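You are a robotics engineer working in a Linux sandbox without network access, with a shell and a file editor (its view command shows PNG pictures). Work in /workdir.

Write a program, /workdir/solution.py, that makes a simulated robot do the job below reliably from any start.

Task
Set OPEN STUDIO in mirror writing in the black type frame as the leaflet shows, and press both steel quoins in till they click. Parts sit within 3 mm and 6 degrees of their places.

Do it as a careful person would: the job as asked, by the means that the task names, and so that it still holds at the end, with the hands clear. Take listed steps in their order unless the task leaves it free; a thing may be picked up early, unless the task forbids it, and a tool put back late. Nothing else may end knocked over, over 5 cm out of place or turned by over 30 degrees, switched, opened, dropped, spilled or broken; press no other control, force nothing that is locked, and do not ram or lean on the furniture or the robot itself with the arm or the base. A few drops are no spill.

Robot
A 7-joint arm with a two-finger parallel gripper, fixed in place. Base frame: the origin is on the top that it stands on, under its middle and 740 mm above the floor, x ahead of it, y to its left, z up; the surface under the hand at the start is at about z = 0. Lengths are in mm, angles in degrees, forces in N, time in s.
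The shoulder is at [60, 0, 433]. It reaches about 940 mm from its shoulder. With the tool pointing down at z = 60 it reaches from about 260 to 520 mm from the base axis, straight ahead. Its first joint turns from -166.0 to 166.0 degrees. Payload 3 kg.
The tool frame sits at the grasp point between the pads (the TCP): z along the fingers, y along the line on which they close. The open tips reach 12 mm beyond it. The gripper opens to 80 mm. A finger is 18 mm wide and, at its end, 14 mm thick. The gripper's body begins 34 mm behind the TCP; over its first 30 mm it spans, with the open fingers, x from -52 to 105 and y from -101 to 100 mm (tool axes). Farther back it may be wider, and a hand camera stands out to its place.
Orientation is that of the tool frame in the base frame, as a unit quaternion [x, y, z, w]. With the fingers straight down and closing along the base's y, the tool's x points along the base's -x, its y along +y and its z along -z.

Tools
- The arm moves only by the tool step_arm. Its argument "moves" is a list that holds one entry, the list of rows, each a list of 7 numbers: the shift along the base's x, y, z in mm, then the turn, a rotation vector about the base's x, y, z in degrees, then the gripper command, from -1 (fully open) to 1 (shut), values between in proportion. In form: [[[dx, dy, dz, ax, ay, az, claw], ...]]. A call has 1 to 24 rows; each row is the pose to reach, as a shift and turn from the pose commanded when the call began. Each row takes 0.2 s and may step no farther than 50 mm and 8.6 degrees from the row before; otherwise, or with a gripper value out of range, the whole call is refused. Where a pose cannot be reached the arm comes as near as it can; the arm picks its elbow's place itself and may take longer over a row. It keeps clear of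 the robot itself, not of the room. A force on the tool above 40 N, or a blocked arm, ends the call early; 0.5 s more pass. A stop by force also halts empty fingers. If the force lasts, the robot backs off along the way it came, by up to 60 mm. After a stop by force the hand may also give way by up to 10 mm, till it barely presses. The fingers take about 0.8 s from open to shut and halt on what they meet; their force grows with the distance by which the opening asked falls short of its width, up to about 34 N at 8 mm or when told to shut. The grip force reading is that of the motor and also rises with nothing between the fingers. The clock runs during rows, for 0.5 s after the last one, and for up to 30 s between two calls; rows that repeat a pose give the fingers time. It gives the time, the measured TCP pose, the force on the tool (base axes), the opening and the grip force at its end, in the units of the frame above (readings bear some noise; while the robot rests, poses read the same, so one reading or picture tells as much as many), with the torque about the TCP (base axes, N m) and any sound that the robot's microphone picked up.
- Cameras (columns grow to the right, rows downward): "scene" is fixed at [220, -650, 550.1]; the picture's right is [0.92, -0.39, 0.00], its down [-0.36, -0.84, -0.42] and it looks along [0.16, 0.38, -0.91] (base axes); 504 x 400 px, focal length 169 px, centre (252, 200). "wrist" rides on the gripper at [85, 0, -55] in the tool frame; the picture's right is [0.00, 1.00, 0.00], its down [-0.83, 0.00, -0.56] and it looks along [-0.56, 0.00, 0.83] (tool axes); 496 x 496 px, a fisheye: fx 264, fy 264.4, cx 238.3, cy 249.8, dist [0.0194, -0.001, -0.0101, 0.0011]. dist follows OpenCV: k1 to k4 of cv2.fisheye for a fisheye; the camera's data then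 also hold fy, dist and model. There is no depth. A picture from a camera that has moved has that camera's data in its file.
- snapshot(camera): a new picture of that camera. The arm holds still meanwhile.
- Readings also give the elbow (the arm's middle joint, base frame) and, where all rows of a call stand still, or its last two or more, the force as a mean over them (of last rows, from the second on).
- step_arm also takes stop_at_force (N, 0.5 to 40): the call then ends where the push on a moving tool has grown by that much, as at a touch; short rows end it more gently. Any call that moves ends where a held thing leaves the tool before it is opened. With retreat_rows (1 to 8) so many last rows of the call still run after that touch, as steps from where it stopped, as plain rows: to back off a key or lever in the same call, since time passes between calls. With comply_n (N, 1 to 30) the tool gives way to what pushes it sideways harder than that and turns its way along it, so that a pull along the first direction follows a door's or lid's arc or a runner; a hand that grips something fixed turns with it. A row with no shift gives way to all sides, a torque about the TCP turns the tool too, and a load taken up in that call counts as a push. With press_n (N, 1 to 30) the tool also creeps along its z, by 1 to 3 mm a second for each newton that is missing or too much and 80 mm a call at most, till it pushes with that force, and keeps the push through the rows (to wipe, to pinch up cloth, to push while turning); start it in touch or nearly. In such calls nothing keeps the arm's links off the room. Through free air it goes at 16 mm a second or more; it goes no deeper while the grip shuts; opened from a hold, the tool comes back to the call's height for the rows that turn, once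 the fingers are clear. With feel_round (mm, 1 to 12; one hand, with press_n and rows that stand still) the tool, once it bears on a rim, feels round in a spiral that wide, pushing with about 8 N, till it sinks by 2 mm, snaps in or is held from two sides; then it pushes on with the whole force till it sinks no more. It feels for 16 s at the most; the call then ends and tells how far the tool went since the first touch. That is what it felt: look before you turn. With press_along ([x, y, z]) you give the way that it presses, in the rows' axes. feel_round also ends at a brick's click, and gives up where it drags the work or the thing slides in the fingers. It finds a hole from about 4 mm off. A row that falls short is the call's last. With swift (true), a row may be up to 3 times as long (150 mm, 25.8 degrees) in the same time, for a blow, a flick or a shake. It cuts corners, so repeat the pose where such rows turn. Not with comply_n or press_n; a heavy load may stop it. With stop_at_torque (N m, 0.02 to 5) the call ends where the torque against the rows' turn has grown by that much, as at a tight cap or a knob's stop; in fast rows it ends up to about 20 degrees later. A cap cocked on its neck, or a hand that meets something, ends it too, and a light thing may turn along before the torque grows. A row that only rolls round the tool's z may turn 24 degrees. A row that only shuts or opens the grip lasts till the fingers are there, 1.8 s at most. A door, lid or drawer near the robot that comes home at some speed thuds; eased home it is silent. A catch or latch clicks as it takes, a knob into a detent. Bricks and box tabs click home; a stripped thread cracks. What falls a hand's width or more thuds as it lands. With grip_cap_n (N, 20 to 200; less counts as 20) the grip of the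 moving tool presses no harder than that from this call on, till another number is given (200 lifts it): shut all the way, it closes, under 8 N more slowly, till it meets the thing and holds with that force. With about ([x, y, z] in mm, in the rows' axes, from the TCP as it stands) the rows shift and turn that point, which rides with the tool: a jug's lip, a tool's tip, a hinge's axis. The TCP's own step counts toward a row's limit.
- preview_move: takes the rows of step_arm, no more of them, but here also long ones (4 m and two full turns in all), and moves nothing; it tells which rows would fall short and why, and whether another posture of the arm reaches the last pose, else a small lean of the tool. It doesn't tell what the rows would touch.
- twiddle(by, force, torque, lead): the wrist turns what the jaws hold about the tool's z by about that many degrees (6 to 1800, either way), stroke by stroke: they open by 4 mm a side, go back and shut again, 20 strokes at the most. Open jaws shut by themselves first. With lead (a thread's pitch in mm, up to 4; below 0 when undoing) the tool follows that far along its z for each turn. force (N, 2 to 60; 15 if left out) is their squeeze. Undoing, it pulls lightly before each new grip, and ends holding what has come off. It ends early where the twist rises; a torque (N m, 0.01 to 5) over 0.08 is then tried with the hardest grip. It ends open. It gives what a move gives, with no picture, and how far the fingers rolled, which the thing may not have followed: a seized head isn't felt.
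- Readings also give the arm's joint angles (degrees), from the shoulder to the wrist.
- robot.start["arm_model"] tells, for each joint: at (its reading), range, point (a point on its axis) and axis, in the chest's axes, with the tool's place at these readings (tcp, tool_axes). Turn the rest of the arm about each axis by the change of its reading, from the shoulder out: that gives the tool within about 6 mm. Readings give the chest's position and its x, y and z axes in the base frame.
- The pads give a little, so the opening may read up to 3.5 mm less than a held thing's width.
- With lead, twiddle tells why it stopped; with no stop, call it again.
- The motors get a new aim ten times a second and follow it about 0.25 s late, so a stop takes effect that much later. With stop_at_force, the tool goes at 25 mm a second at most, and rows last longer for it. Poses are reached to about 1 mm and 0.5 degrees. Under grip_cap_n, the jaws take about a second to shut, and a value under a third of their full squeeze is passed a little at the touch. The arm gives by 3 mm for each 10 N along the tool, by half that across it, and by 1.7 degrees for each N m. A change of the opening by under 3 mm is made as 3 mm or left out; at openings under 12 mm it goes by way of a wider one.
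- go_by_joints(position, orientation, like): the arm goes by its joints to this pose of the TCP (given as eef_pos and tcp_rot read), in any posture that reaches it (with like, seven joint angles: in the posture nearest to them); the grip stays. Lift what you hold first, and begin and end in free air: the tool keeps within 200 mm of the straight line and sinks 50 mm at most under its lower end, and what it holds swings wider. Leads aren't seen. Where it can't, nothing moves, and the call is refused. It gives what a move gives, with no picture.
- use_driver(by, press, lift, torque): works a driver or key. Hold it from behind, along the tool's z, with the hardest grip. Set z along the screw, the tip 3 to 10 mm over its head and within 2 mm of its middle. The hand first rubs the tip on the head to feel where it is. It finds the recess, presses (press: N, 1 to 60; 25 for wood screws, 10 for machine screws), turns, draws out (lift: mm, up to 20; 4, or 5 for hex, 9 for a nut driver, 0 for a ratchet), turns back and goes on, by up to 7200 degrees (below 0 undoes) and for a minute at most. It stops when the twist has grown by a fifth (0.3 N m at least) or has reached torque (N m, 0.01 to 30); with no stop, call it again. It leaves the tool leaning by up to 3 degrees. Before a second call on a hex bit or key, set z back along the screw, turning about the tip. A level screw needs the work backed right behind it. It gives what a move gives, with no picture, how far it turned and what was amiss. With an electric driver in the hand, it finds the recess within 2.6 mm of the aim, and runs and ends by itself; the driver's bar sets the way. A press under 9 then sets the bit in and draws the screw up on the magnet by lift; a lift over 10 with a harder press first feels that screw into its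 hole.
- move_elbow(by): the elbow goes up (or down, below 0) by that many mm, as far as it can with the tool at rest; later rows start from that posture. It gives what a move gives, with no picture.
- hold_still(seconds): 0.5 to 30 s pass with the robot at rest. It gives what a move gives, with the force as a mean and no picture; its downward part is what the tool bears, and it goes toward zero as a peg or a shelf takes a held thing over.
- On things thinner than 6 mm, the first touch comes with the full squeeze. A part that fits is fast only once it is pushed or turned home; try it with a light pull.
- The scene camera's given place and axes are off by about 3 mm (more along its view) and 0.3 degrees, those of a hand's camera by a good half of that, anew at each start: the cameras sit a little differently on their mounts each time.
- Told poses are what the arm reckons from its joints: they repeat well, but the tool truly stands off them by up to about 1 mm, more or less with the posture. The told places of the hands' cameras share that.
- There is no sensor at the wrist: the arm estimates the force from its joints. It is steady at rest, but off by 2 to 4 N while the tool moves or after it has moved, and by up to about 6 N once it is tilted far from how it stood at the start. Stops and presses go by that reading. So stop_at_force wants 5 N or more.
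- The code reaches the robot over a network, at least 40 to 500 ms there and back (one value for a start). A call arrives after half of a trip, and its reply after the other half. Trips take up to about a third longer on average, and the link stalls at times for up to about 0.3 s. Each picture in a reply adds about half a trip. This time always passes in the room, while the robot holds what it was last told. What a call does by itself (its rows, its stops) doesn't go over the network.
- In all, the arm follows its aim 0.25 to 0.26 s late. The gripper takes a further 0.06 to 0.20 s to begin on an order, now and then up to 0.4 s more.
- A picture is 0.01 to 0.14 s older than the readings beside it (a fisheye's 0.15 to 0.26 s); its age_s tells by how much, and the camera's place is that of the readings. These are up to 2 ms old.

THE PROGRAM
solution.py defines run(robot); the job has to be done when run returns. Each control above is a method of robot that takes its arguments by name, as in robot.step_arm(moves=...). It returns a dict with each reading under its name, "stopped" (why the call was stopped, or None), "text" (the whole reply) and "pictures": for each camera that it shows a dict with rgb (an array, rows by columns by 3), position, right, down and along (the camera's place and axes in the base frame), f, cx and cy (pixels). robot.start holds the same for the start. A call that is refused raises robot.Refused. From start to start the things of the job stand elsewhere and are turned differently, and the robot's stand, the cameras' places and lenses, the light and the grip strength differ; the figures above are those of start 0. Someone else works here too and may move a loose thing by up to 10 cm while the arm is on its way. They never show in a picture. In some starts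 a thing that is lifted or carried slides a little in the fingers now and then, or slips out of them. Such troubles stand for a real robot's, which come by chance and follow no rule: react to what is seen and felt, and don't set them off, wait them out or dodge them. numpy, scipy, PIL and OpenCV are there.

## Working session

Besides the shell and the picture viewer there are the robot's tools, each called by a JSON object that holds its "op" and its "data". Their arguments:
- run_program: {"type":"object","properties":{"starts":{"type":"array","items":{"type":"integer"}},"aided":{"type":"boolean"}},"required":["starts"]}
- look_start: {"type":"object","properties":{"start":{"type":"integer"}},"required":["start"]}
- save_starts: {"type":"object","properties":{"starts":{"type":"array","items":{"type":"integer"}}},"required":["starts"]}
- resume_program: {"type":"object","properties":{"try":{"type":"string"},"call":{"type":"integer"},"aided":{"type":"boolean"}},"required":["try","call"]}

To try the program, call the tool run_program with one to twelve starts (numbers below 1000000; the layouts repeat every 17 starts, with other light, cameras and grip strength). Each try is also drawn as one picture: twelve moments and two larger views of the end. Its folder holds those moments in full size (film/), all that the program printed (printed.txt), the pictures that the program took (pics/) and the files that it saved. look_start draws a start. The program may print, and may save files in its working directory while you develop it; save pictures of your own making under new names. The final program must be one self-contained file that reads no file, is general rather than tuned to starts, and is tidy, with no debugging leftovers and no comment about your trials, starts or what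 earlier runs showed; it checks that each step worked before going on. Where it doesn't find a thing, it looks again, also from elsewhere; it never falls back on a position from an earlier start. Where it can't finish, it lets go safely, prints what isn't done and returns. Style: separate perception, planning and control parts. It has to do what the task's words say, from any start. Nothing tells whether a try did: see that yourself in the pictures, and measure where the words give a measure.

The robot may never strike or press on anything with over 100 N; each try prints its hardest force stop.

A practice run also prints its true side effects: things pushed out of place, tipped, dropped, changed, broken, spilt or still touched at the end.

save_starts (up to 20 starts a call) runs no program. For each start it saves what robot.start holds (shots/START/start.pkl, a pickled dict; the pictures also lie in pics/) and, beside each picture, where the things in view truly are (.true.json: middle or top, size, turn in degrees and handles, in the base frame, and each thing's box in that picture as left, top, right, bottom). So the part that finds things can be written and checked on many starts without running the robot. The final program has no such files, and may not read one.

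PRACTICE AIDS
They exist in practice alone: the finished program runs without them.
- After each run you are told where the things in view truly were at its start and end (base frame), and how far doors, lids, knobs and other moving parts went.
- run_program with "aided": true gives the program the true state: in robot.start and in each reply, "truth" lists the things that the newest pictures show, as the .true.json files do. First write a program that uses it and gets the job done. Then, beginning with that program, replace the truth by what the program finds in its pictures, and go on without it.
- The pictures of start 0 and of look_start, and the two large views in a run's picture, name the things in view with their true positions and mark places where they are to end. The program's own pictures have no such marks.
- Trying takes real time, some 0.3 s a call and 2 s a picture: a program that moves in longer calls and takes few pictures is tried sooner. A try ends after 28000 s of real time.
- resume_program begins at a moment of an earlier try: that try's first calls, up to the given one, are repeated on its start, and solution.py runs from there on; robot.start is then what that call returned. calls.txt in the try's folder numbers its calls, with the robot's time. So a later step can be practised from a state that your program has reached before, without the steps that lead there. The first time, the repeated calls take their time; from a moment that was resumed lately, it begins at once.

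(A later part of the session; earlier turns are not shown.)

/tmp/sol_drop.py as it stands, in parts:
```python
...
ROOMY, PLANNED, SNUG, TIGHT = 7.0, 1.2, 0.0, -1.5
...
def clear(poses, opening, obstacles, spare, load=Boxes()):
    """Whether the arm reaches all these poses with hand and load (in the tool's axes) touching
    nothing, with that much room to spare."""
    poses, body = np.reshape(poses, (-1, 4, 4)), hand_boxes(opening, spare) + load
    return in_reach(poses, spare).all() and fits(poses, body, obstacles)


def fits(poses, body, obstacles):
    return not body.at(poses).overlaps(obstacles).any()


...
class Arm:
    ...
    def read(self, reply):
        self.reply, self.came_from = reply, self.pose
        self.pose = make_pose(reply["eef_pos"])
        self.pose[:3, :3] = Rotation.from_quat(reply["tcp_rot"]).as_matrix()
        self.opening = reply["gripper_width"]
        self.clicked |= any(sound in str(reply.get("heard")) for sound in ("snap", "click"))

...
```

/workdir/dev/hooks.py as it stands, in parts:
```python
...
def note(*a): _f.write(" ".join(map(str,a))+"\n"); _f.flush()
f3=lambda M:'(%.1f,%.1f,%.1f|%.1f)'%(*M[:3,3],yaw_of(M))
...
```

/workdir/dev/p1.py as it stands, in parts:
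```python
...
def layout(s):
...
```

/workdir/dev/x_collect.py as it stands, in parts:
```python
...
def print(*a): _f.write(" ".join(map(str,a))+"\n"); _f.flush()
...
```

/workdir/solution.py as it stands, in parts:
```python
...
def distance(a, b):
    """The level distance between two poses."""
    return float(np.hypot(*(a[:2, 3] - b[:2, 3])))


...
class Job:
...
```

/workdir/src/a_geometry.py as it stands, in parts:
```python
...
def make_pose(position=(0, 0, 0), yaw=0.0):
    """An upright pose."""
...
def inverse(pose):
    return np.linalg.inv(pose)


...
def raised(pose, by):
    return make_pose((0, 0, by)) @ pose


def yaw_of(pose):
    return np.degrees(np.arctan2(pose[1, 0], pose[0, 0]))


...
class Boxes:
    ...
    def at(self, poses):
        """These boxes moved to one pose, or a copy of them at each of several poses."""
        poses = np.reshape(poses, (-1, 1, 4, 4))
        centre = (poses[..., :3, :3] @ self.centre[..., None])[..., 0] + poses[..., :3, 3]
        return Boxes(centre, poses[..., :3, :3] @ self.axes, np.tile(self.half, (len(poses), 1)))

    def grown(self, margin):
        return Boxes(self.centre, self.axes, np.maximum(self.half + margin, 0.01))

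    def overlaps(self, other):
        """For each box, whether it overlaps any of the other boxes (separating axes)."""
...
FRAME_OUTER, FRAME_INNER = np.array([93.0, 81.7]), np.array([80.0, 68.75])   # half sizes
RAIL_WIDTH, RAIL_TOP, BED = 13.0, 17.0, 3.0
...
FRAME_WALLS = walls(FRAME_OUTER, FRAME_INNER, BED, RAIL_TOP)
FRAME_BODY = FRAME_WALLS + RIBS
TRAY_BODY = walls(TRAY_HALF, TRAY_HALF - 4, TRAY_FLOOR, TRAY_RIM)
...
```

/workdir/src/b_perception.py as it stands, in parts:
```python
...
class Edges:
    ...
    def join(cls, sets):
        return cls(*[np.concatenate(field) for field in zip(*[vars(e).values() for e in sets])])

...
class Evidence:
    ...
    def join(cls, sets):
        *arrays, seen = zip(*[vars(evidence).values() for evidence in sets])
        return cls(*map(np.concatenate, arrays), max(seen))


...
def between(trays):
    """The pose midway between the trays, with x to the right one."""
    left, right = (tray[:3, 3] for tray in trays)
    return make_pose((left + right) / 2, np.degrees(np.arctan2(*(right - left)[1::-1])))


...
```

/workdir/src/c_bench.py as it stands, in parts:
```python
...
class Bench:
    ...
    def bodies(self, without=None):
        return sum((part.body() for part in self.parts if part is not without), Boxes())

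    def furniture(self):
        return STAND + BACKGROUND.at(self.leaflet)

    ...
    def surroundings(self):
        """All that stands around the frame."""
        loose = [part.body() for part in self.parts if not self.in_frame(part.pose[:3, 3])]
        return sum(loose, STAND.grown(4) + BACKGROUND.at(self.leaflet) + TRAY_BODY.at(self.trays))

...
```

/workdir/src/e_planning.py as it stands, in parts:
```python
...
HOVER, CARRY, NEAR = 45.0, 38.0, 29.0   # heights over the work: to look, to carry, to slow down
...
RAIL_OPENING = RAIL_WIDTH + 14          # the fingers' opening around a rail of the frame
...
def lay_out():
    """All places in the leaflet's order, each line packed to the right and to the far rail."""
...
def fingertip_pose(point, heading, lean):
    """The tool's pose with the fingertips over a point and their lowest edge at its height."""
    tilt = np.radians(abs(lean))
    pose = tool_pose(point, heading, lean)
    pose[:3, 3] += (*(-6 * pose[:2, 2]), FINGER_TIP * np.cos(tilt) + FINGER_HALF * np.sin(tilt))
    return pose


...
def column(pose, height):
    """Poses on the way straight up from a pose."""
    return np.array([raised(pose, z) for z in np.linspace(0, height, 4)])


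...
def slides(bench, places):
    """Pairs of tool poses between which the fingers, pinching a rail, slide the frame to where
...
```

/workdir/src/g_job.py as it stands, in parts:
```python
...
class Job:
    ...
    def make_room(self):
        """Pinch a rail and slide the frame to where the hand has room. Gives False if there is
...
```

```bash
cd /workdir; cat dev/build.py; cat > dev/x_slide.py <<'EOF'
# practice only: force one slide of the frame, then stop
_cr=cramped
def _set_forme(j):
    global cramped
    f0=j.bench.frame
    cramped=lambda b,p,f: distance(f,f0)<58
    note('SLIDE from',f3(f0)); r=j.make_room(); note('SLID to',r,f3(j.bench.frame))
Job.set_forme=_set_forme
EOF
python3 dev/build.py dev/hooks.py dev/x_slide.py; tail -5 solution.py
```

```text
import sys,glob
src=''.join(open(f).read() for f in sorted(glob.glob('/workdir/src/*.py')))
for t in sys.argv[1:]: src+='\n\n'+open(t).read()
open('/workdir/solution.py','w').write(src)
compile(src,'solution.py','exec'); print(len(src.splitlines()),'lines')
2287 lines
    global cramped
    f0=j.bench.frame
    cramped=lambda b,p,f: distance(f,f0)<58
    note('SLIDE from',f3(f0)); r=j.make_room(); note('SLID to',r,f3(j.bench.frame))
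Job.set_forme=_set_forme
```

{"op": "run_program", "data": {"starts": [241,249], "aided": true}}

```text
start 241: the program ran to its end; ended at 86 s after 47 calls; force stops 0; side effects: none; picture: runs/030_start241/film.png
truly, at the start (base frame, mm): type frame middle [355.0, -54.0, 9.0], turned -92.0 degrees; leaf block middle [328.0, 117.0, 17.0], turned -89.0 degrees; letter o block middle [326.0, 197.0, 17.0], turned -90.0 degrees; letter p block middle [246.0, 195.0, 17.0], turned -92.0 degrees; letter e block middle [408.0, 119.0, 17.0], turned -85.0 degrees; letter n block middle [406.0, 199.0, 17.0], turned -93.0 degrees; leaf block middle [217.0, -242.0, 17.0], turned -87.0 degrees; letter s block middle [248.0, 115.0, 17.0], turned -85.0 degrees; letter t block middle [324.0, 277.0, 17.0], turned -93.0 degrees; letter u block middle [221.0, -302.0, 17.0], turned -86.0 degrees; letter d block middle [404.0, 279.0, 17.0], turned -87.0 degrees; letter i block middle [212.0, 293.0, 17.0], turned -178.0 degrees; letter o block middle [243.0, -357.0, 17.0], turned -16.0 degrees; narrow spacer bar middle [286.0, -304.0, 13.0], turned -87.0 degrees; wide spacer bar middle [336.0, -301.0, 13.0], turned -87.0 degrees; spring quoin middle [388.0, -243.0, 14.0], turned -87.0 degrees
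truly, at the end (base frame, mm): type frame middle [291.0, -31.0, 9.0], turned -93.0 degrees; leaf block middle [328.0, 117.0, 17.0], turned -89.0 degrees; letter o block middle [326.0, 197.0, 17.0], turned -90.0 degrees; letter p block middle [246.0, 195.0, 17.0], turned -92.0 degrees; letter e block middle [408.0, 119.0, 17.0], turned -85.0 degrees; letter n block middle [406.0, 199.0, 17.0], turned -93.0 degrees; leaf block middle [217.0, -242.0, 17.0], turned -87.0 degrees; letter s block middle [248.0, 115.0, 17.0], turned -85.0 degrees; letter t block middle [324.0, 277.0, 17.0], turned -93.0 degrees; letter u block middle [221.0, -302.0, 17.0], turned -86.0 degrees; letter d block middle [404.0, 279.0, 17.0], turned -87.0 degrees; letter i block middle [212.0, 293.0, 17.0], turned -178.0 degrees; letter o block middle [243.0, -357.0, 17.0], turned -16.0 degrees; narrow spacer bar middle [286.0, -304.0, 13.0], turned -87.0 degrees; wide spacer bar middle [336.0, -301.0, 13.0], turned -87.0 degrees; spring quoin middle [388.0, -243.0, 14.0], turned -87.0 degrees
Not done: leaf, O, P, E, N, leaf, narrow spacer, S, T, U, D, I, O, wide spacer, quoin, quoin

start 249: the program ran to its end; ended at 78 s after 72 calls; force stops 0; side effects: none; picture: runs/030_start249/film.png
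truly, at the start (base frame, mm): type frame middle [274.0, 198.0, 9.0], turned 60.0 degrees; leaf block middle [138.0, 308.0, 17.0], turned -45.0 degrees; letter o block middle [81.0, 364.0, 17.0], turned -46.0 degrees; letter p block middle [25.0, 308.0, 17.0], turned -49.0 degrees; letter e block middle [194.0, 364.0, 17.0], turned -41.0 degrees; letter n block middle [138.0, 421.0, 17.0], turned -50.0 degrees; leaf block middle [332.0, -7.0, 17.0], turned -45.0 degrees; letter s block middle [81.0, 251.0, 17.0], turned -41.0 degrees; letter t block middle [25.0, 421.0, 17.0], turned -49.0 degrees; letter u block middle [313.0, -113.0, 12.0], turned -71.0 degrees; letter d block middle [81.0, 477.0, 17.0], turned -44.0 degrees; letter i block middle [-38.0, 339.0, 17.0], turned 24.0 degrees; letter o block middle [459.0, -108.0, 17.0], turned 69.0 degrees; narrow spacer bar middle [424.0, -7.0, 13.0], turned -45.0 degrees; wide spacer bar middle [460.0, 28.0, 13.0], turned -45.0 degrees; spring quoin middle [460.0, 106.0, 14.0], turned -45.0 degrees
truly, at the end (base frame, mm): type frame middle [274.0, 198.0, 9.0], turned 60.0 degrees; leaf block middle [138.0, 308.0, 17.0], turned -45.0 degrees; letter o block middle [81.0, 364.0, 17.0], turned -46.0 degrees; letter p block middle [25.0, 308.0, 17.0], turned -49.0 degrees; letter e block middle [194.0, 364.0, 17.0], turned -41.0 degrees; letter n block middle [138.0, 421.0, 17.0], turned -50.0 degrees; leaf block middle [332.0, -7.0, 17.0], turned -45.0 degrees; letter s block middle [81.0, 251.0, 17.0], turned -41.0 degrees; letter t block middle [25.0, 421.0, 17.0], turned -49.0 degrees; letter u block middle [313.0, -113.0, 12.0], turned -71.0 degrees; letter d block middle [81.0, 477.0, 17.0], turned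 -44.0 degrees; letter i block middle [-38.0, 339.0, 17.0], turned 24.0 degrees; letter o block middle [459.0, -108.0, 17.0], turned 69.0 degrees; narrow spacer bar middle [424.0, -7.0, 13.0], turned -45.0 degrees; wide spacer bar middle [460.0, 28.0, 13.0], turned -45.0 degrees; spring quoin middle [460.0, 106.0, 14.0], turned -45.0 degrees
Not done: leaf, O, P, E, N, leaf, narrow spacer, S, T, U, D, I, O, wide spacer, quoin, quoin
```

```bash
cd /workdir; for s in 241 249; do echo == $s; sed -n '/SLIDE/,$p' runs/030_start$s/dev.txt | cut -c1-220 | head -40; done
```

```text
== 241
SLIDE from (355.4,-53.8,0.0|-91.7)
35  67s make_room 257.8,-327.2,159.9 f -0.8,0.8,0.8 w 27.4   
37  69s go F85.7,-0.2,62.8 f -0.8,-2.3,1.6 w 27.4   [-27, 31, 4, 161, 9, -12, -32]
38  snap 9 inspect_frame/make_room
39  70s make_room F86.6,0.2,47.2 f -0.3,-3.3,3.0 w 27.4   
40  72s make_room F86.5,0.0,18.2 f -0.9,-2.1,2.8 w 27.4   
41  74s make_room F86.3,0.0,18.2 f -1.8,-1.4,3.5 w 13.0   
42  78s make_room F70.2,-52.6,18.5 f 0.1,4.4,4.1 w 13.0   
43  80s make_room F65.3,-65.8,18.7 f 0.2,3.6,1.0 w 13.0   
   FRAMEMOVED (-20.9,-65.9,0.0|-0.0)
44  82s make_room F86.4,0.0,18.6 f -1.2,0.1,1.2 w 26.9   
45  83s rise F84.6,-3.0,62.6 f -1.1,-1.8,0.1 w 26.9   
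46  snap 10 inspect_frame/make_room
   FRAMEMOVED (0.1,1.4,-0.0|-0.9)
SLID to True (291.4,-31.3,0.0|-92.7)
47  86s rise F84.7,-3.1,148.9 f -0.7,-1.1,0.5 w 26.9  EXTRA {'out of reach, approached as far as the arm can': 'row 7 (row 7: joint 4 at its end (1 is at the shoulder); short by 11.0 mm and 0.0 degrees)'} 
END wi(267.6,57.9,5.3|-173.9) na(272.8,8.1,5.3|-173.9) le(215.2,-63.5,5.3|-173.9) I(-319.8,-93.7,5.3|95.2) P(-223.4,-54.7,5.3|0.7) N(-235.2,105.4,5.3|-0.8) le(-149.8,30.8,5.3|-176.3) O(-229.3,25.3,5.3|-176.5) E(-155.0,11
== 249
SLIDE from (274.0,198.3,0.0|59.9)
SLID to False (274.0,198.3,0.0|59.9)
72  78s rise 374.4,-24.6,160.1 f -0.2,-0.3,-0.6 w 80.1   
END wi(-51.9,-245.3,5.3|75.3) na(-100.4,-232.6,5.3|75.4) le(27.8,172.4,5.3|74.4) T(69.1,327.3,5.3|-108.1) O(48.5,249.6,5.3|74.2) le(-147.1,-153.5,5.3|75.5) U(-248.4,-189.8,-0.0|-130.5) P(-29.3,270.1,5.3|-107.9) qu(-7.6,-
```

View /workdir/runs/030_start249/film.png

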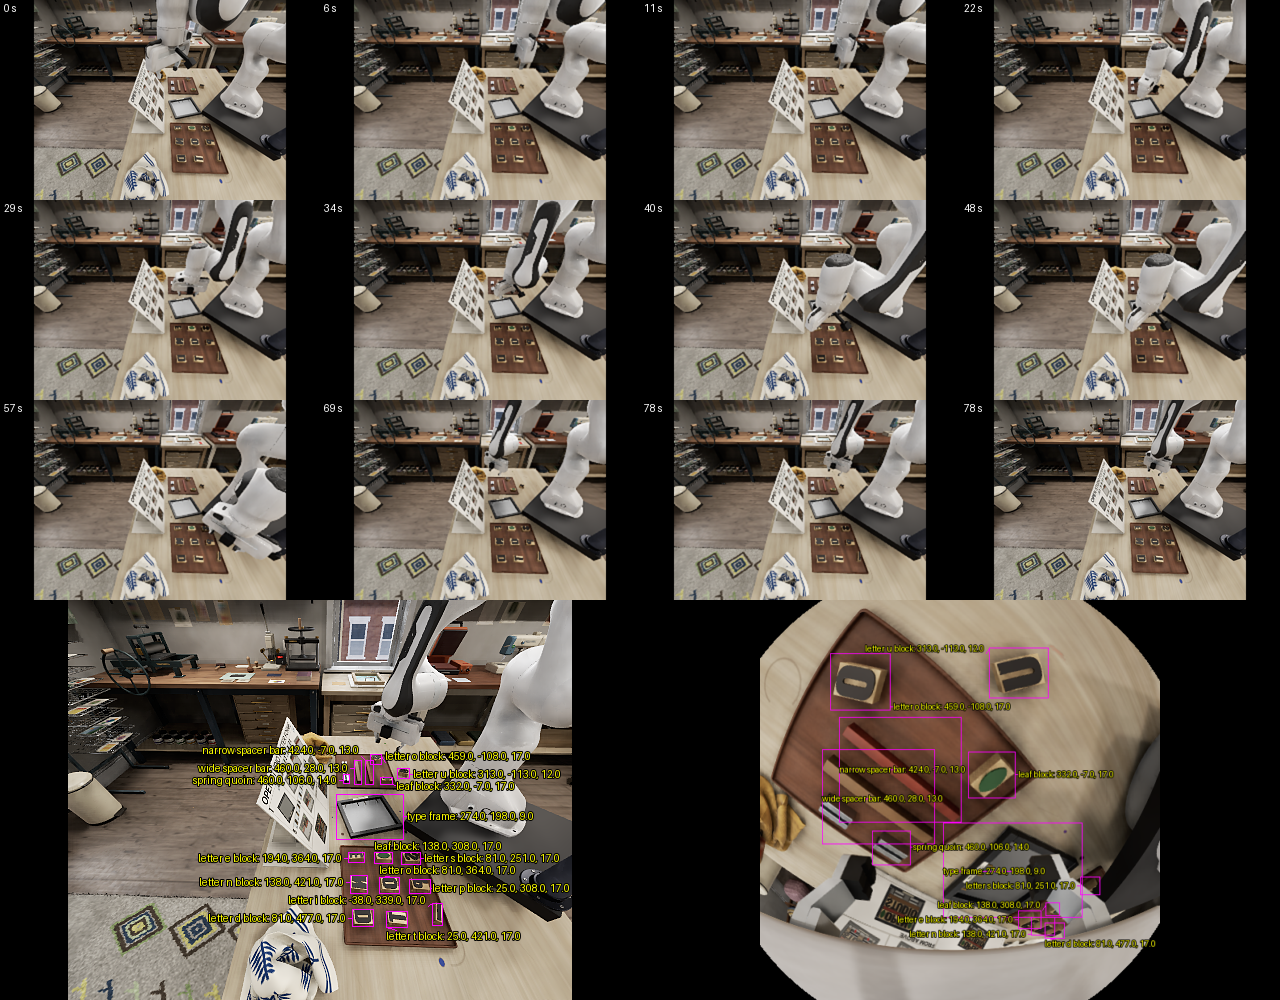

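```bash
cd /workdir; for d in runs/02[89]_start2{22,31,33}; do [ -d $d ] && { echo == $d; ls $d | tr '\n' ' '; echo; grep -E "^   (frame|mount|FRAMEMOVED)" $d/dev.txt | cut -c1-150 | head -5; }; done; sed -n 1,40p dev/p1.py | cut -c1-200
```

```text
== runs/028_start222
calls.txt dev.txt film film.png log.pkl pics printed.txt solution.py 
   frame (457.4,303.8,-0.0|60.9) 0.99
   mount [-0.68 -4.79 -5.03 -0.27  0.02  0.02] (460.1,294.7,-0.0|60.9) 0.07 4
   frame (449.1,265.1,-0.0|60.9) 0.73
   FRAMEMOVED (-37.8,-11.5,0.0|-0.1)
   mount [-0.14  0.01 -2.19 -0.25  0.06  0.04] (448.8,262.1,-0.0|60.9) 0.86 4
== runs/029_start231
calls.txt dev.txt film film.png log.pkl pics printed.txt solution.py 
   frame (470.6,341.2,-0.0|161.2) 0.94
   mount [ 1.35 -0.32 -1.9  -0.13  0.12  0.07] (467.4,350.6,-0.0|160.4) 0.23 4
   frame (452.4,315.9,-0.0|160.4) 0.94
   FRAMEMOVED (9.1,29.8,-0.0|-0.8)
   mount [ 2.02 -0.67 -1.77 -0.18  0.06  0.03] (454.5,313.9,-0.0|160.4) 0.90 4
== runs/029_start233
calls.txt dev.txt film film.png log.pkl pics printed.txt solution.py 
   frame (461.5,-47.7,0.0|34.9) 0.97
   mount [ 0.62 -2.7  -0.56 -0.23  0.19  0.12] (458.8,-46.3,0.0|34.8) 0.71 4
   frame (404.9,-96.8,-0.0|34.7) 0.87
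   FRAMEMOVED (-73.1,-10.7,-0.0|-0.2)
exec(open('/workdir/dev/lib.py').read())
def layout(s):
    T=[]
    for c in('scene','wrist'):
        for t in json.load(open(f'/workdir/shots/{s}/pics/000_{c}.true.json'))['things']:
            if not any(u['name']==t['name'] and u['centre']==t['centre'] for u in T): T.append(t)
    P=tparts(T); g=lambda k:[p for p in P if p.kind==k][0]
    q=g(QUOIN); P.append(Part(QUOIN,q.pose@make_pose((90,0,0))))
    n=g('N').pose; t1=make_pose((*n[:2,3],0),yaw_of(n)+5)@make_pose((-5,-80,0)); t2=raised(g(NARROW).pose,-5.3)@make_pose((26,22,0))
    F=[t for t in T if t['name']=='type frame'][0]
    mid=between([t1,t2]); mid=make_pose(mid[:3,3],round(yaw_of(mid)/45)*45)
    B=Bench([t1,t2],mid@make_pose((-30,148,0)),make_pose((*F['centre'][:2],0),F['yaw'])); B.parts=P
    return B
if __name__=='__main__':
  for s in range(17):
    B=layout(s); cur=tool_pose((*B.frame[:2,3],90)); out=[]; t0=time.time(); done=[]
    for place in lay_out():
        part=min((p for p in B.parts if p.kind==place.kind and p not in done),key=lambda p:distance(p.pose,B.trays[0]))
        g=next(setting_grips(B,part,part.pose,place,cur),None); note=''
        if g is None:
            f=next(fetching_grips(B,part),None)
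            if f is None: note='NOFETCH'
            else:
                r=next(resting_poses(B,part,f.hold,f.width,place,f.at(part.pose)),None)
                note='fetch(l%.0f,d%d,s%d,a%d)'%(np.degrees(np.arccos(-f.hold[2,2])),f.drag,f.skew,f.closing)
                if r is None: note+='NOREST'
                else: part.pose=r; g=next(setting_grips(B,part,part.pose,place,cur),None)
        if g:
            if g.drag: note+='d%d'%g.drag
            if g.hold[2,2]>-.99: note+='L%.0f'%np.degrees(np.arccos(-g.hold[2,2]))
            if g.hold[2,3]>21 and place.kind not in (WIDE,QUOIN): note+='h%d'%(g.hold[2,3]-12)
            sb=[round(-(inverse(B.frame@place.home)@x[-1]@inverse(h))[1,3]) for x,h in ((find_landing(B,part,place,h),h) for h in holds_at_place(part.kind,g.hold)) if x][0]
            if sb>19 and place.kind!=NARROW: note+='sb%d'%sb
            part.pose=B.frame@place.home@make_pose((0,-sb,0))
            if place.kind!=QUOIN and not pushes(B,part,place,cur): note+='NOPUSH'
        part.pose=B.frame@place.home; done.append(part)
        if note: out.append(place.kind[:6]+':'+note)
    print(s,round(time.time()-t0,1),*out)
```

```bash
cd /workdir; cat src/d_planning.py; grep -n "def glide" -A14 src/a_geometry.py
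```

```text
# ======================================================================================
# Planning: reach and routes
# ======================================================================================

WRIST_BACK, WRIST_OFFSET = 207.0, 88.0   # from the TCP back to the wrist, and sideways to its joint
ARM_SPAN = (208.0, 708.0)                # from the shoulder to that joint
UPPER_ARM, FOREARM, FOREARM_CRANK = 326.6, 392.8, 12.1
LEAST_BEND = -30.0                       # between the forearm and the tool
TWIST_MIDDLE, TWIST_RANGE = -45.0, 170.0   # the last joint, helped by the elbow near its ends
# Room to spare: a plan has some, so that it outlasts a closer look; a guarded move needs less.
ROOMY, PLANNED, SNUG, TIGHT = 7.0, 1.2, 0.0, -1.5


def tool_pose(position, heading=0.0, lean=0.0):
    """Fingers down. At heading 0 they close along y, with the camera at -x; a lean turns the
    hand about the line of closing, camera side down."""
    return make_pose(position, heading) @ turned((0, -lean, 0)) @ np.diag([-1.0, 1, -1, 1])


def lean_of(pose):
    """The angle between the fingers and straight down."""
    return np.degrees(np.arctan2(np.hypot(*pose[:2, 2]), -pose[2, 2]))


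def wrist_of(poses):
    return poses[..., :3, 3] - WRIST_BACK * poses[..., :3, 2] - SHOULDER


def bearing_of(poses):
    wrist = wrist_of(poses)
    return np.degrees(np.arctan2(wrist[..., 1], wrist[..., 0]))


def twist_of(poses):
    """About how far the last joint stands from the middle of its range."""
    heading = np.degrees(np.arctan2(-poses[..., 0, 1], poses[..., 1, 1]))
    return wrap(bearing_of(poses) - heading - TWIST_MIDDLE)


def in_reach(poses, spare=0.0):
    """Whether the arm reaches each pose, with `spare` mm and twice as many degrees to spare.
    With nothing to spare, the wrist may have to turn over."""
    wrist, along = wrist_of(poses), poses[..., :3, 2]
    level = unit(wrist * (1, 1, 0))
    ahead = np.sum(level * along, -1)
    joint = wrist - WRIST_OFFSET * unit(level - along * ahead[..., None])
    span = np.linalg.norm(joint, axis=-1)
    cosine = (span ** 2 + FOREARM ** 2 - UPPER_ARM ** 2) / (2 * span * FOREARM)
    bend = np.degrees(np.arcsin(joint[..., 2] / span) - np.arccos(np.clip(cosine, -1, 1))
                      - np.arctan2(along[..., 2], ahead)) - FOREARM_CRANK
    return ((span > ARM_SPAN[0] + spare) & (span < ARM_SPAN[1] - spare)
            & (abs(twist_of(poses)) < TWIST_RANGE - 2 * spare)
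            & ((bend > LEAST_BEND) | (spare <= 0)))


def strain(pose):
    """A cost for a last joint that is near an end of its range."""
    return 10 * max(0.0, abs(twist_of(pose)) - 145)


def effort(start, end):
    """A cost for going from one pose to another."""
    return (np.linalg.norm(end[:3, 3] - start[:3, 3]) + abs(twist_of(end) - twist_of(start))
            + strain(end))


def glide(start, end, step, turn=7.5):
    """Evenly spaced poses on the straight way to `end`, turning within the last joint's range."""
    swing = wrap(bearing_of(end) - bearing_of(start)) - (twist_of(end) - twist_of(start))
    tip = rotvec_of(inverse(make_pose(yaw=swing) @ start) @ end)
    shift = end[:3, 3] - start[:3, 3]
    count = int(max(np.linalg.norm(shift) / step, (abs(swing) + np.linalg.norm(tip)) / turn)) + 1
    shares = np.arange(1, count + 1)[:, None] / count
    poses = np.tile(np.eye(4), (count, 1, 1))
    poses[:, :3, 3] = start[:3, 3] + shares * shift
    poses[:, :3, :3] = (Rotation.from_rotvec(shares * (0, 0, swing), degrees=True).as_matrix()
                        @ start[:3, :3]
                        @ Rotation.from_rotvec(shares * tip, degrees=True).as_matrix())
    return poses


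@cache
def hand_boxes(opening, spare):
    return (PALM + CAMERA_BODY).grown(2 + spare) + finger_boxes(opening).grown(0.4 + spare / 2)


def clear(poses, opening, obstacles, spare, load=Boxes()):
    """Whether the arm reaches all these poses with hand and load (in the tool's axes) touching
    nothing, with that much room to spare."""
    poses, body = np.reshape(poses, (-1, 4, 4)), hand_boxes(opening, spare) + load
    return in_reach(poses, spare).all() and fits(poses, body, obstacles)


def fits(poses, body, obstacles):
    return not body.at(poses).overlaps(obstacles).any()


def routes(start, end, opening, load, obstacles):
    """Free routes as lists of corners, the best first: straight if that will do, else stepping
    aside or up at either end. The long leg keeps a wider berth than those steps."""
    close, wide = hand_boxes(opening, TIGHT - 1) + load, hand_boxes(opening, ROOMY) + load.grown(3)
    slack = next((slack for slack in (10, 25, 50) if in_reach(start, 5 - slack)), 100)

    def free(a, b, body):
        poses = glide(a, b, 10, 5)
        return in_reach(poses, -slack).all() and fits(poses, body, obstacles)

    if free(start, end, close if effort(start, end) < 25 else wide):
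        yield [end]
    asides = [np.zeros(2)] + [reach * make_pose(yaw=yaw)[:2, 0]
                              for reach in (30, 80, 160) for yaw in range(0, 360, 45)]
    for climb in (0, 25, 80, 160):
        level = max(start[2, 3], end[2, 3]) + climb
        firsts, lasts = ([step for step in (make_pose((*aside, level - pose[2, 3])) @ pose
                                            for aside in asides)
                          if in_reach(step) and fits(step, wide, obstacles)
                          and free(pose, step, close)]
                         for pose in (start, end))
        pairs = sorted(product(firsts, lasts), key=lambda pair: distance(start, pair[0])
                       + distance(*pair) + distance(pair[1], end))
        for first, last in pairs:
            if free(first, last, wide):
                yield [first, last, end]
                break


def polar_pose(bearing, reach, height, twist):
    """An upright tool pose at some bearing and reach from the shoulder."""
    position = apply(make_pose(SHOULDER, bearing), (reach, 0, height - SHOULDER[2]))
    return tool_pose(position, bearing - TWIST_MIDDLE - twist)


def lookouts(current):
    """High tool poses from which the hand camera looks outward, the nearest first."""
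    middle = 0.7 * bearing_of(current)
    return [polar_pose(bearing, 440, 400, -TWIST_MIDDLE)
            for bearing in sorted(range(-100, 101, 40), key=lambda bearing: abs(bearing - middle))]


def havens(current, goal, obstacles):
    """Pairs of tool poses with wide room all round, between which the arm can change its
    posture: one low enough for a wrist that is turned over, and one turned as the goal is."""
    pairs = [(polar_pose(bearing_of(current) + swing, reach, height, twist_of(current) + turn),
              polar_pose(bearing_of(current) + swing, reach, 230, twist_of(goal)))
             for swing, reach, height, turn
             in product(range(-60, 61, 20), (330, 380), (130, 170), (0, -30, 30))]
    return sorted((pair for pair in pairs if fits(pair, hand_boxes(FULL_OPENING, 90), obstacles)),
                  key=lambda pair: effort(current, pair[0]))


def plain_posture(pose):
    """Rough joint angles for a pose, with the elbow up and the wrist the right way round."""
    return [float(bearing_of(pose)), 0, 0, 150, 0, 30, float(TWIST_MIDDLE + twist_of(pose))]


def viewpoints(point, height, current):
    """Tool poses from which the hand camera looks down on a point, the best first."""
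    poses = [tool_pose((point[0] + x, point[1] + y, height), heading)
             for x, y, heading in product(*[(0, -60, 60, -130, 130)] * 2, range(0, 360, 30))]
    around = np.array([(point[0] + x, point[1] + y, 10) for x, y in product((-25, 25), repeat=2)])

    def cost(pose):
        middle = apply(pose, CAMERA_OFFSET - (0.3 * height, 0, 0))
        hidden = STAND.hide(apply(pose, CAMERA_OFFSET), around).sum()
        return 3 * np.hypot(*(middle - point)[:2]) + 250 * hidden + effort(current, pose) / 2

    return sorted((pose for pose in poses if in_reach(pose)), key=cost)
```

```bash
cd /workdir; cat > dev/d3.py <<'EOF'
exec(open('/workdir/dev/p1.py').read().split("if __name__")[0])
rng=np.random.default_rng(int(sys.argv[1]))
for L in map(int,sys.argv[2:]):
    B=layout(L); f0=B.frame; m=between(B.trays); res=[]; n=0
    while len(res)<8 and n<2000:
        n+=1; f=make_pose(make_pose(yaw=rng.uniform(0,360))[:3,0]*rng.uniform(20,100))@f0
        if FRAME_BODY.at(raised(f,.5)).grown((3,3,0)).overlaps(TRAY_BODY.at(B.trays)+B.bodies()+B.furniture()).any(): continue
        B.frame=f; P=lay_out(); t=time.time()
        r='-' if not cramped(B,P,f) else next(('%.0f'%distance(a,b) for a,b in slides(B,P)),'NONE')
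        res.append('%.0f,%.0f:%s'%(*(inverse(m)@f)[:2,3],r))
    print('L',L,'at %.0f,%.0f|%.0f'%(*(inverse(m)@f0)[:2,3],yaw_of(inverse(m)@f0)),' '.join(res),flush=True)
EOF
export OMP_NUM_THREADS=1; (timeout 560 python3 dev/d3.py 1 3 11 0 1 2 4 5 6 > /tmp/d3a.txt 2>&1 & timeout 560 python3 dev/d3.py 2 15 8 7 9 10 12 13 14 16 > /tmp/d3b.txt 2>&1; wait); cat /tmp/d3a.txt /tmp/d3b.txt
```

```text
L 3 at -11,37|-0 -1,-58:72 -4,16:- 31,38:- -17,-61:72 1,-3:16 -7,8:- -17,13:- 13,4:-
L 11 at -9,18|105 -26,30:- 32,7:- -14,-4:32 -0,-21:32 20,-5:- 15,11:- 23,7:- 5,-14:24
L 0 at -7,-8|1 -19,-24:- 38,-39:- 45,40:- 37,10:- 3,-42:- -6,31:- -33,-9:- 22,-18:-
L 1 at -6,-12|60 -14,-61:- 22,11:- 13,-90:- 1,18:- -4,-61:- -8,-68:- 17,-79:- 20,15:-
L 2 at -16,-45|99 4,-111:- 36,-104:- -7,-84:- 18,-37:- 34,37:16 17,6:- 30,17:- -22,-15:-
L 4 at -5,22|-104 -35,-70:- -32,15:- 9,4:- -37,-45:- -26,-66:- -25,13:- 17,33:16 -18,-1:-
L 5 at -17,48|2 -23,21:- 34,0:- 4,-8:- 10,19:- 37,8:- -35,32:- 1,33:- 13,47:-
L 6 at 6,-13|-78 37,-94:- 18,25:- -38,-18:- -17,-13:- 18,-34:- 34,34:- 19,34:- -24,-94:-
L 15 at 20,14|2 -24,11:- -2,23:- 32,-16:32 -10,-53:64 -13,-48:64 -2,-13:24 -30,-20:32 6,-60:72
L 8 at -15,13|4 26,-19:- -8,-54:48 26,49:- 37,42:- 29,-3:- -10,-24:24 -29,32:- 30,-55:-
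L 7 at -1,26|-0 -31,46:- 15,56:- -24,8:- 45,59:- -1,-40:- -46,-14:- 36,17:- -25,-34:-
L 9 at -18,-23|94 4,15:- 10,11:- 39,42:24 -16,2:- 25,12:- -41,-14:- -31,-39:- -24,14:-
L 10 at 5,24|161 12,1:- 19,-27:- -3,-10:- 21,36:- -4,-1:- -15,-53:- -3,-66:- 24,-52:-
L 12 at -7,-20|82 33,-10:- 15,-52:- 32,-15:- -33,32:- -8,-63:- 30,9:- 18,-95:- -24,-8:-
L 13 at -15,19|84 25,16:- 12,36:- -39,-3:- 10,-32:- 25,34:- -18,-15:- -22,42:- -13,-30:-
L 14 at -16,-8|-1 20,-35:- 39,-36:- 21,33:- 38,-13:- -5,51:- 26,-23:- -39,-24:- -36,26:-
L 16 at -8,-29|153 -15,-0:- 17,-47:- 17,23:- 12,-114:- 0,-66:- 2,-58:- -11,-60:- -9,-59:-
```

```bash
cd /workdir; cat > dev/x_slide2.py <<'EOF'
# practice only: first slide the frame toward the stand, then do the job
_cr,_sl,_sf=cramped,slides,Job.set_forme
def _toward(bench,places):
    around, obstacles = bench.surroundings(), bench.obstacles()
    a, b = FRAME_INNER + RAIL_WIDTH / 2
    pinches = [bench.frame @ fingertip_pose((x, y, BED + 3), heading + side, lean)
               for lean in (0, -15, 15) for side in (0, 180)
               for x, y, heading in ((0, b, 0), (0, -b, 0), (a, 0, 90), (-a, 0, 90))]
    pinches = [p for p in pinches if clear(column(p, HOVER), RAIL_OPENING, obstacles, PLANNED)]
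    h0=yaw_of(between(bench.trays))-90
    for length,dh in product((80,72,64,56,48,40,32,24),(0,10,-10,20,-20)):
        way = make_pose(yaw=h0+dh)[:3, 0]
        shifts = np.array([make_pose(g * way) for g in range(8, length + 1, 8)])
        if not fits(raised(shifts @ bench.frame, 1), FRAME_WALLS.grown((2, 2, 0)), around): continue
        for p in pinches:
            if clear([*shifts @ p, *column(shifts[-1] @ p, HOVER)], RAIL_OPENING, around, PLANNED): yield p, shifts[-1] @ p
def _set_forme(j):
    global slides
    slides=_toward; note('SLIDE from',f3(j.bench.frame)); r=j.make_room(); slides=_sl
    note('SLID to',r,f3(j.bench.frame),'cramped',cramped(j.bench,j.places,j.bench.frame))
    _sf(j)
Job.set_forme=_set_forme
EOF
python3 dev/build.py dev/hooks.py dev/x_slide2.py; python3 -c "print([s%17 for s in (258,253,266,263)])"
```

```text
2301 lines
[3, 15, 11, 8]
```

{"op": "run_program", "data": {"starts": [258,253,266], "aided": true}}

```text
start 258: the program ran to its end; ended at 876 s after 541 calls; force stops 7, the hardest at 48 N; side effects: none; picture: runs/031_start258/film.png
truly, at the start (base frame, mm): type frame middle [355.0, -54.0, 9.0], turned -92.0 degrees; leaf block middle [328.0, 117.0, 17.0], turned -89.0 degrees; letter o block middle [326.0, 197.0, 17.0], turned -90.0 degrees; letter p block middle [246.0, 195.0, 17.0], turned -92.0 degrees; letter e block middle [408.0, 119.0, 17.0], turned -85.0 degrees; letter n block middle [406.0, 199.0, 17.0], turned -93.0 degrees; leaf block middle [217.0, -242.0, 17.0], turned -87.0 degrees; letter s block middle [248.0, 115.0, 17.0], turned -85.0 degrees; letter t block middle [324.0, 277.0, 17.0], turned -93.0 degrees; letter u block middle [221.0, -302.0, 17.0], turned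 -86.0 degrees; letter d block middle [404.0, 279.0, 17.0], turned -87.0 degrees; letter i block middle [212.0, 293.0, 17.0], turned -178.0 degrees; letter o block middle [243.0, -357.0, 17.0], turned -16.0 degrees; narrow spacer bar middle [286.0, -304.0, 13.0], turned -87.0 degrees; wide spacer bar middle [336.0, -301.0, 13.0], turned -87.0 degrees; spring quoin middle [388.0, -243.0, 14.0], turned -87.0 degrees
truly, at the end (base frame, mm): type frame middle [323.0, -49.0, 9.0], turned -92.0 degrees; leaf block middle [369.0, -119.0, 15.0], turned -92.0 degrees; letter o block middle [370.0, -92.0, 15.0], turned -92.0 degrees; letter p block middle [371.0, -63.0, 15.0], turned -92.0 degrees; letter e block middle [371.0, -40.0, 15.0], turned -92.0 degrees; letter n block middle [372.0, -12.0, 15.0], turned -92.0 degrees; leaf block middle [373.0, 17.0, 15.0], turned -92.0 degrees; letter s block middle [315.0, -115.0, 15.0], turned -92.0 degrees; letter t block middle [316.0, -89.0, 15.0], turned -92.0 degrees; letter u block middle [317.0, -63.0, 15.0], turned -92.0 degrees; letter d block middle [318.0, -33.0, 15.0], turned -92.0 degrees; letter i block middle [318.0, -11.0, 15.0], turned 88.0 degrees; letter o block middle [319.0, 13.0, 15.0], turned 88.0 degrees; narrow spacer bar middle [344.0, -49.0, 11.0], turned -92.0 degrees; wide spacer bar middle [288.0, -48.0, 11.0], turned -92.0 degrees; spring quoin middle [265.0, -86.0, 13.0], turned -92.0 degrees
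Stopped: the quoin part could not be set: the quoin did not click.
Not done: quoin, quoin

start 253: the program ran to its end; ended at 987 s after 638 calls; force stops 6, the hardest at 52 N; side effects: none; picture: runs/031_start253/film.png
truly, at the start (base frame, mm): type frame middle [330.0, -83.0, 9.0], turned -88.0 degrees; leaf block middle [315.0, 120.0, 17.0], turned -90.0 degrees; letter o block middle [315.0, 200.0, 17.0], turned -91.0 degrees; letter p block middle [242.0, 234.0, 17.0], turned -79.0 degrees; letter e block middle [395.0, 120.0, 17.0], turned -86.0 degrees; letter n block middle [395.0, 200.0, 17.0], turned -95.0 degrees; leaf block middle [230.0, -240.0, 17.0], turned -90.0 degrees; letter s block middle [235.0, 120.0, 17.0], turned -86.0 degrees; letter t block middle [315.0, 280.0, 17.0], turned -94.0 degrees; letter u block middle [149.0, -314.0, 12.0], turned 75.0 degrees; letter d block middle [395.0, 280.0, 17.0], turned -89.0 degrees; letter i block middle [253.0, 184.0, 17.0], turned 131.0 degrees; letter o block middle [252.0, -422.0, 17.0], turned -158.0 degrees; narrow spacer bar middle [295.0, -305.0, 13.0], turned -90.0 degrees; wide spacer bar middle [345.0, -305.0, 13.0], turned -90.0 degrees; spring quoin middle [400.0, -250.0, 14.0], turned -90.0 degrees
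truly, at the end (base frame, mm): type frame middle [330.0, -80.0, 9.0], turned -87.0 degrees; leaf block middle [382.0, -147.0, 15.0], turned -87.0 degrees; letter o block middle [380.0, -120.0, 15.0], turned -87.0 degrees; letter p block middle [379.0, -91.0, 15.0], turned -87.0 degrees; letter e block middle [378.0, -67.0, 15.0], turned -87.0 degrees; letter n block middle [377.0, -40.0, 15.0], turned -87.0 degrees; leaf block middle [375.0, -11.0, 15.0], turned -87.0 degrees; letter s block middle [327.0, -147.0, 15.0], turned -87.0 degrees; letter t block middle [326.0, -121.0, 15.0], turned -87.0 degrees; letter u block middle [325.0, -95.0, 15.0], turned -87.0 degrees; letter d block middle [324.0, -65.0, 15.0], turned -87.0 degrees; letter i block middle [323.0, -43.0, 15.0], turned 93.0 degrees; letter o block middle [322.0, -19.0, 15.0], turned -87.0 degrees; narrow spacer bar middle [351.0, -79.0, 11.0], turned -87.0 degrees; wide spacer bar middle [295.0, -82.0, 11.0], turned -87.0 degrees; spring quoin middle [276.0, -122.0, 12.0], turned -87.0 degrees
OPEN STUDIO is set and both quoins have clicked.

start 266: the program ran to its end; ended at 1077 s after 617 calls; force stops 0; side effects: none; picture: runs/031_start266/film.png
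truly, at the start (base frame, mm): type frame middle [274.0, 198.0, 9.0], turned 60.0 degrees; leaf block middle [138.0, 308.0, 17.0], turned -45.0 degrees; letter o block middle [81.0, 364.0, 17.0], turned -46.0 degrees; letter p block middle [25.0, 308.0, 17.0], turned -49.0 degrees; letter e block middle [194.0, 364.0, 17.0], turned -41.0 degrees; letter n block middle [138.0, 421.0, 17.0], turned -50.0 degrees; leaf block middle [332.0, -7.0, 17.0], turned -45.0 degrees; letter s block middle [81.0, 251.0, 17.0], turned -41.0 degrees; letter t block middle [25.0, 421.0, 17.0], turned -49.0 degrees; letter u block middle [313.0, -113.0, 12.0], turned -71.0 degrees; letter d block middle [81.0, 477.0, 17.0], turned -44.0 degrees; letter i block middle [-38.0, 339.0, 17.0], turned 24.0 degrees; letter o block middle [459.0, -108.0, 17.0], turned 69.0 degrees; narrow spacer bar middle [424.0, -7.0, 13.0], turned -45.0 degrees; wide spacer bar middle [460.0, 28.0, 13.0], turned -45.0 degrees; spring quoin middle [460.0, 106.0, 14.0], turned -45.0 degrees
truly, at the end (base frame, mm): type frame middle [275.0, 149.0, 9.0], turned 60.0 degrees; leaf block middle [268.0, 232.0, 15.0], turned -120.0 degrees; letter o block middle [255.0, 209.0, 15.0], turned -120.0 degrees; letter p block middle [240.0, 184.0, 15.0], turned 60.0 degrees; letter e block middle [228.0, 163.0, 15.0], turned 60.0 degrees; letter n block middle [214.0, 139.0, 15.0], turned 60.0 degrees; leaf block middle [199.0, 114.0, 15.0], turned 60.0 degrees; letter s block middle [314.0, 203.0, 15.0], turned 60.0 degrees; letter t block middle [301.0, 181.0, 15.0], turned 60.0 degrees; letter u block middle [287.0, 158.0, 15.0], turned 60.0 degrees; letter d block middle [272.0, 132.0, 15.0], turned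 60.0 degrees; letter i block middle [261.0, 113.0, 15.0], turned -120.0 degrees; letter o block middle [249.0, 93.0, 15.0], turned 60.0 degrees; narrow spacer bar middle [257.0, 160.0, 11.0], turned -120.0 degrees; wide spacer bar middle [305.0, 131.0, 11.0], turned 60.0 degrees; spring quoin middle [344.0, 154.0, 12.0], turned -121.0 degrees
OPEN STUDIO is set and both quoins have clicked.
```

```bash
cd /workdir; for s in 258 253 266; do echo == $s; grep -E "SLID|TROUBLE|FRAMEMOVED" runs/031_start$s/dev.txt | cut -c1-160 | head -14; done; echo; sed -n '/== place 14/,$p' runs/031_start258/dev.txt | cut -c1-210 | head -75
```

```text
== 258
SLIDE from (355.1,-53.5,0.0|-91.8)
   FRAMEMOVED (-0.2,-78.3,-0.0|-0.0)
   FRAMEMOVED (-0.1,1.7,-0.0|-0.7)
SLID to True (278.0,-50.5,-0.0|-92.6) cramped True
   FRAMEMOVED (-3.0,46.5,0.0|-0.0)
   FRAMEMOVED (-0.4,-1.6,-0.0|1.0)
   FRAMEMOVED (1.2,-0.4,0.1|0.0)
   FRAMEMOVED (-1.1,-0.6,-0.0|-0.0)
TROUBLE the quoin did not click
TROUBLE the quoin did not click
TROUBLE the quoin did not click
TROUBLE the quoin part could not be set: the quoin did not click
== 253
SLIDE from (330.8,-82.6,0.0|-87.4)
   FRAMEMOVED (-3.0,-78.2,-0.0|-0.0)
   FRAMEMOVED (-0.2,1.5,-0.0|-0.7)
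SLID to True (253.5,-82.7,-0.1|-88.2) cramped True
   FRAMEMOVED (0.4,78.9,0.0|-0.0)
   FRAMEMOVED (-0.4,-3.0,-0.0|1.1)
   SLID N (-0.6,-0.1,-2.5|0.2,0.9,0.2) 0.81
TROUBLE the quoin part met something in the frame
   FRAMEMOVED (-0.3,1.3,-0.0|-0.0)
   SLID quoin (-0.2,1.4,-1.7|1.0,-0.1,0.0) 1.00
TROUBLE the quoin did not click
TROUBLE the quoin did not click
== 266
SLIDE from (274.4,198.1,0.0|59.7)
   FRAMEMOVED (-53.7,-4.4,0.0|-0.0)
   FRAMEMOVED (1.9,-0.6,0.0|-0.6)
SLID to True (252.4,150.1,0.0|59.2) cramped True
   FRAMEMOVED (11.6,-20.9,0.0|-0.0)
TROUBLE the leaf part slipped out
   FRAMEMOVED (-0.2,0.6,-0.0|-0.7)

== place 14 quoin (38.8,-55.7,3.0|0.0)
479  779s approach F-2.7,-52.2,67.7 f -0.5,-0.2,-1.0 w 59.8   
481  782s go 293.3,-300.0,130.0 f -1.0,0.1,-0.6 w 59.8   [-27, 36, -34, 129, -134, -28, -56]
482  783s move_elbow 293.3,-299.9,130.0 f -0.2,2.4,-0.8 w 59.8   [-39, 33, -18, 126, -156, -24, -35]
483  788s go_by_joints 293.6,-299.8,229.9 f -0.6,0.5,0.0 w 59.8   [-50, -4, -2, 160, 0, 24, -35]
485  790s go 388.0,-242.6,71.8 f 0.1,-0.4,-0.2 w 59.8   [-33, 31, -3, 141, -22, 21, -18]
486  snap 71 approach/_approach
   review qu(0.7,-1.0,0.0|-0.2)
   grip quoin lean 15 drag 0 skew 0 axis 0 h 22
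487  792s grasp 388.8,-241.4,56.1 f -0.1,0.1,-0.5 w 59.8   
488  794s grasp 389.1,-241.8,27.4 f 0.7,0.7,-1.2 w 59.8   
489  796s grasp 389.2,-241.7,27.4 f 0.8,0.6,-1.0 w 45.1   
490  798s grasp 389.4,-241.9,64.9 f 0.4,-0.4,-1.9 w 45.1   
492  801s go F39.1,-54.9,63.3 f 0.4,1.1,-1.6 w 45.1   [-11, 28, -13, 168, -24, -1, 3]
493  snap 72 inspect_frame/hover_over
   held quoin (0.1,-0.7,0.0|0.0,-0.0,0.1) 0.89
494  802s land F38.9,-54.7,54.0 f -1.3,0.8,-2.2 w 45.1   
495  805s lower F39.2,-54.8,26.8 f 0.2,-1.8,5.2 w 45.1 STOP stopped in row 11: GUARD  
496  807s let_go F39.2,-54.8,26.8 f -0.8,0.6,-0.7 w 51.4   
497  808s rise F39.1,-55.1,71.4 f 0.3,0.5,-0.9 w 51.4   
498  snap 73 inspect_frame/verify
   review wiF(0.0,-34.7,3.0|0.0) quF(39.0,-55.8,3.0|0.4)
499  810s press_in F39.0,-55.2,71.2 f 0.3,0.4,-0.7 w 0.0   
501  812s go F38.8,-54.6,63.3 f 0.1,-0.6,-0.1 w 0.0   [-8, 29, -16, 170, -24, -10, 2]
502  814s press_in F39.3,-54.5,38.6 f -0.2,1.0,-0.9 w 0.0   
503  816s press_in F39.2,-54.3,35.8 f -0.3,-0.4,-0.7 w 0.0 STOP stopped in row 9: GUARD  
504  818s press_in F38.5,-55.4,37.0 f 0.3,0.7,-0.3 w 0.0   
505  820s press_in F39.0,-53.2,35.8 f 0.9,-1.2,-0.1 w 0.0 STOP stopped in row 8: the force on the tool passed its limit at 40 N (the readings are from after the stop); the commanded pose is now the measured one
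506  821s press_in F38.7,-54.7,37.2 f -0.5,0.2,-0.3 w 0.0   
507  824s press_in F39.3,-52.2,35.6 f 0.0,-1.0,-0.8 w 0.0 STOP stopped in row 12: the force on the tool passed its limit at 41 N (the readings are from after the stop); the commanded pose is now the measured on
508  825s press_in F39.1,-54.5,37.6 f -0.4,-0.2,-1.9 w 0.0   
509  827s press_in F39.2,-52.9,35.8 f -0.9,-0.9,0.6 w 0.0 STOP stopped in row 7: the force on the tool passed its limit at 48 N (the readings are from after the stop); the commanded pose is now the measured one
510  828s press_in F39.1,-55.1,37.7 f -0.0,0.8,-1.8 w 0.0   
511  830s rise F38.6,-55.0,82.6 f 0.6,0.7,-2.6 w 0.0   
512  snap 74 inspect_frame/verify
   review wiF(0.0,-34.7,3.0|0.0) quF(39.0,-56.7,3.0|-0.1)
TROUBLE the quoin did not click
513  831s press_in F38.7,-54.9,82.5 f 0.6,0.7,-2.6 w 0.0   
515  833s go F39.0,-55.6,62.5 f 0.4,0.9,-1.6 w 0.0   [-9, 30, -16, 170, -23, -10, 2]
516  835s press_in F39.2,-55.4,38.5 f -0.8,1.3,0.2 w 0.0   
517  837s press_in F39.6,-54.2,35.8 f -0.1,0.5,1.5 w 0.0 STOP stopped in row 8: GUARD  
518  838s press_in F38.8,-56.9,36.5 f 1.0,0.3,-2.0 w 0.0   
519  841s press_in F39.0,-55.8,35.7 f 0.3,1.0,0.4 w 0.0 STOP stopped in row 9: GUARD  
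520  842s press_in F38.4,-57.0,37.0 f 0.7,0.5,-1.9 w 0.0   
521  845s press_in F38.4,-54.1,35.9 f -0.3,-0.8,0.8 w 0.0 STOP stopped in row 11: the force on the tool passed its limit at 45 N (the readings are from after the stop); the commanded pose is now the measured on
522  846s press_in F39.3,-55.6,37.8 f 0.0,-0.3,-0.5 w 0.0   
523  848s press_in F39.6,-53.6,35.7 f -0.0,0.3,0.8 w 0.0 STOP stopped in row 6: the force on the tool passed its limit at 45 N (the readings are from after the stop); the commanded pose is now the measured one 
524  849s press_in F38.6,-56.2,37.4 f -0.5,0.2,-1.9 w 0.0   
525  851s rise F38.8,-55.9,82.0 f -1.4,0.8,-1.8 w 0.0   
526  snap 75 inspect_frame/verify
   review wiF(0.0,-34.7,3.0|0.0) quF(38.9,-56.4,3.0|0.3)
TROUBLE the quoin did not click
527  852s press_in F39.0,-55.8,82.0 f -1.4,0.8,-1.9 w 0.0   
529  854s go F38.7,-56.0,62.3 f 0.5,-1.3,-1.6 w 0.0   [-8, 30, -16, 170, -22, -11, 1]
530  856s press_in F38.7,-55.2,38.1 f 0.1,0.2,-1.5 w 0.0   
531  858s press_in F38.9,-53.8,36.0 f 0.1,0.7,0.4 w 0.0 STOP stopped in row 8: GUARD  
532  859s press_in F39.5,-57.1,36.9 f -0.1,1.1,-1.3 w 0.0   
533  862s press_in F39.3,-54.6,36.1 f 0.6,-0.2,0.1 w 0.0 STOP stopped in row 10: GUARD  
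534  863s press_in F38.7,-55.7,36.8 f -0.8,-0.0,-2.1 w 0.0   
535  866s press_in F39.0,-52.6,35.9 f -1.0,0.4,1.6 w 0.0 STOP stopped in row 12: the force on the tool passed its limit at 45 N (the readings are from after the stop); the commanded pose is now the measured one
536  867s press_in F38.4,-56.2,36.7 f -0.9,-0.2,0.5 w 0.0   
537  869s press_in F38.6,-54.2,36.2 f -0.2,0.3,0.1 w 0.0 STOP stopped in row 6: the force on the tool passed its limit at 48 N (the readings are from after the stop); the commanded pose is now the measured one 
538  870s press_in F39.3,-55.5,37.6 f -0.2,0.5,-1.6 w 0.0   
539  872s rise F38.3,-55.8,82.6 f -0.8,0.3,-1.4 w 0.0   
540  snap 76 inspect_frame/verify
   review wiF(0.0,-34.7,3.0|0.0) quF(38.9,-56.5,3.0|0.3)
TROUBLE the quoin did not click
TROUBLE the quoin part could not be set: the quoin did not click
541  876s rise F39.0,-55.4,160.0 f -1.1,-1.4,-1.6 w 0.0   
END wi(0.0,-34.7,3.0|0.0) na(0.0,20.9,3.0|-0.0) N(-38.6,47.8,3.0|-0.0) le(68.8,47.7,3.0|-0.0) le(-67.8,47.7,3.0|-0.0) O(41.5,47.8,3.0|-0.0) P(12.4,47.8,3.0|-0.0) T(40.5,-5.8,3.0|-0.0) E(-11.1,47.8,3.0|-0.0) S(6
```

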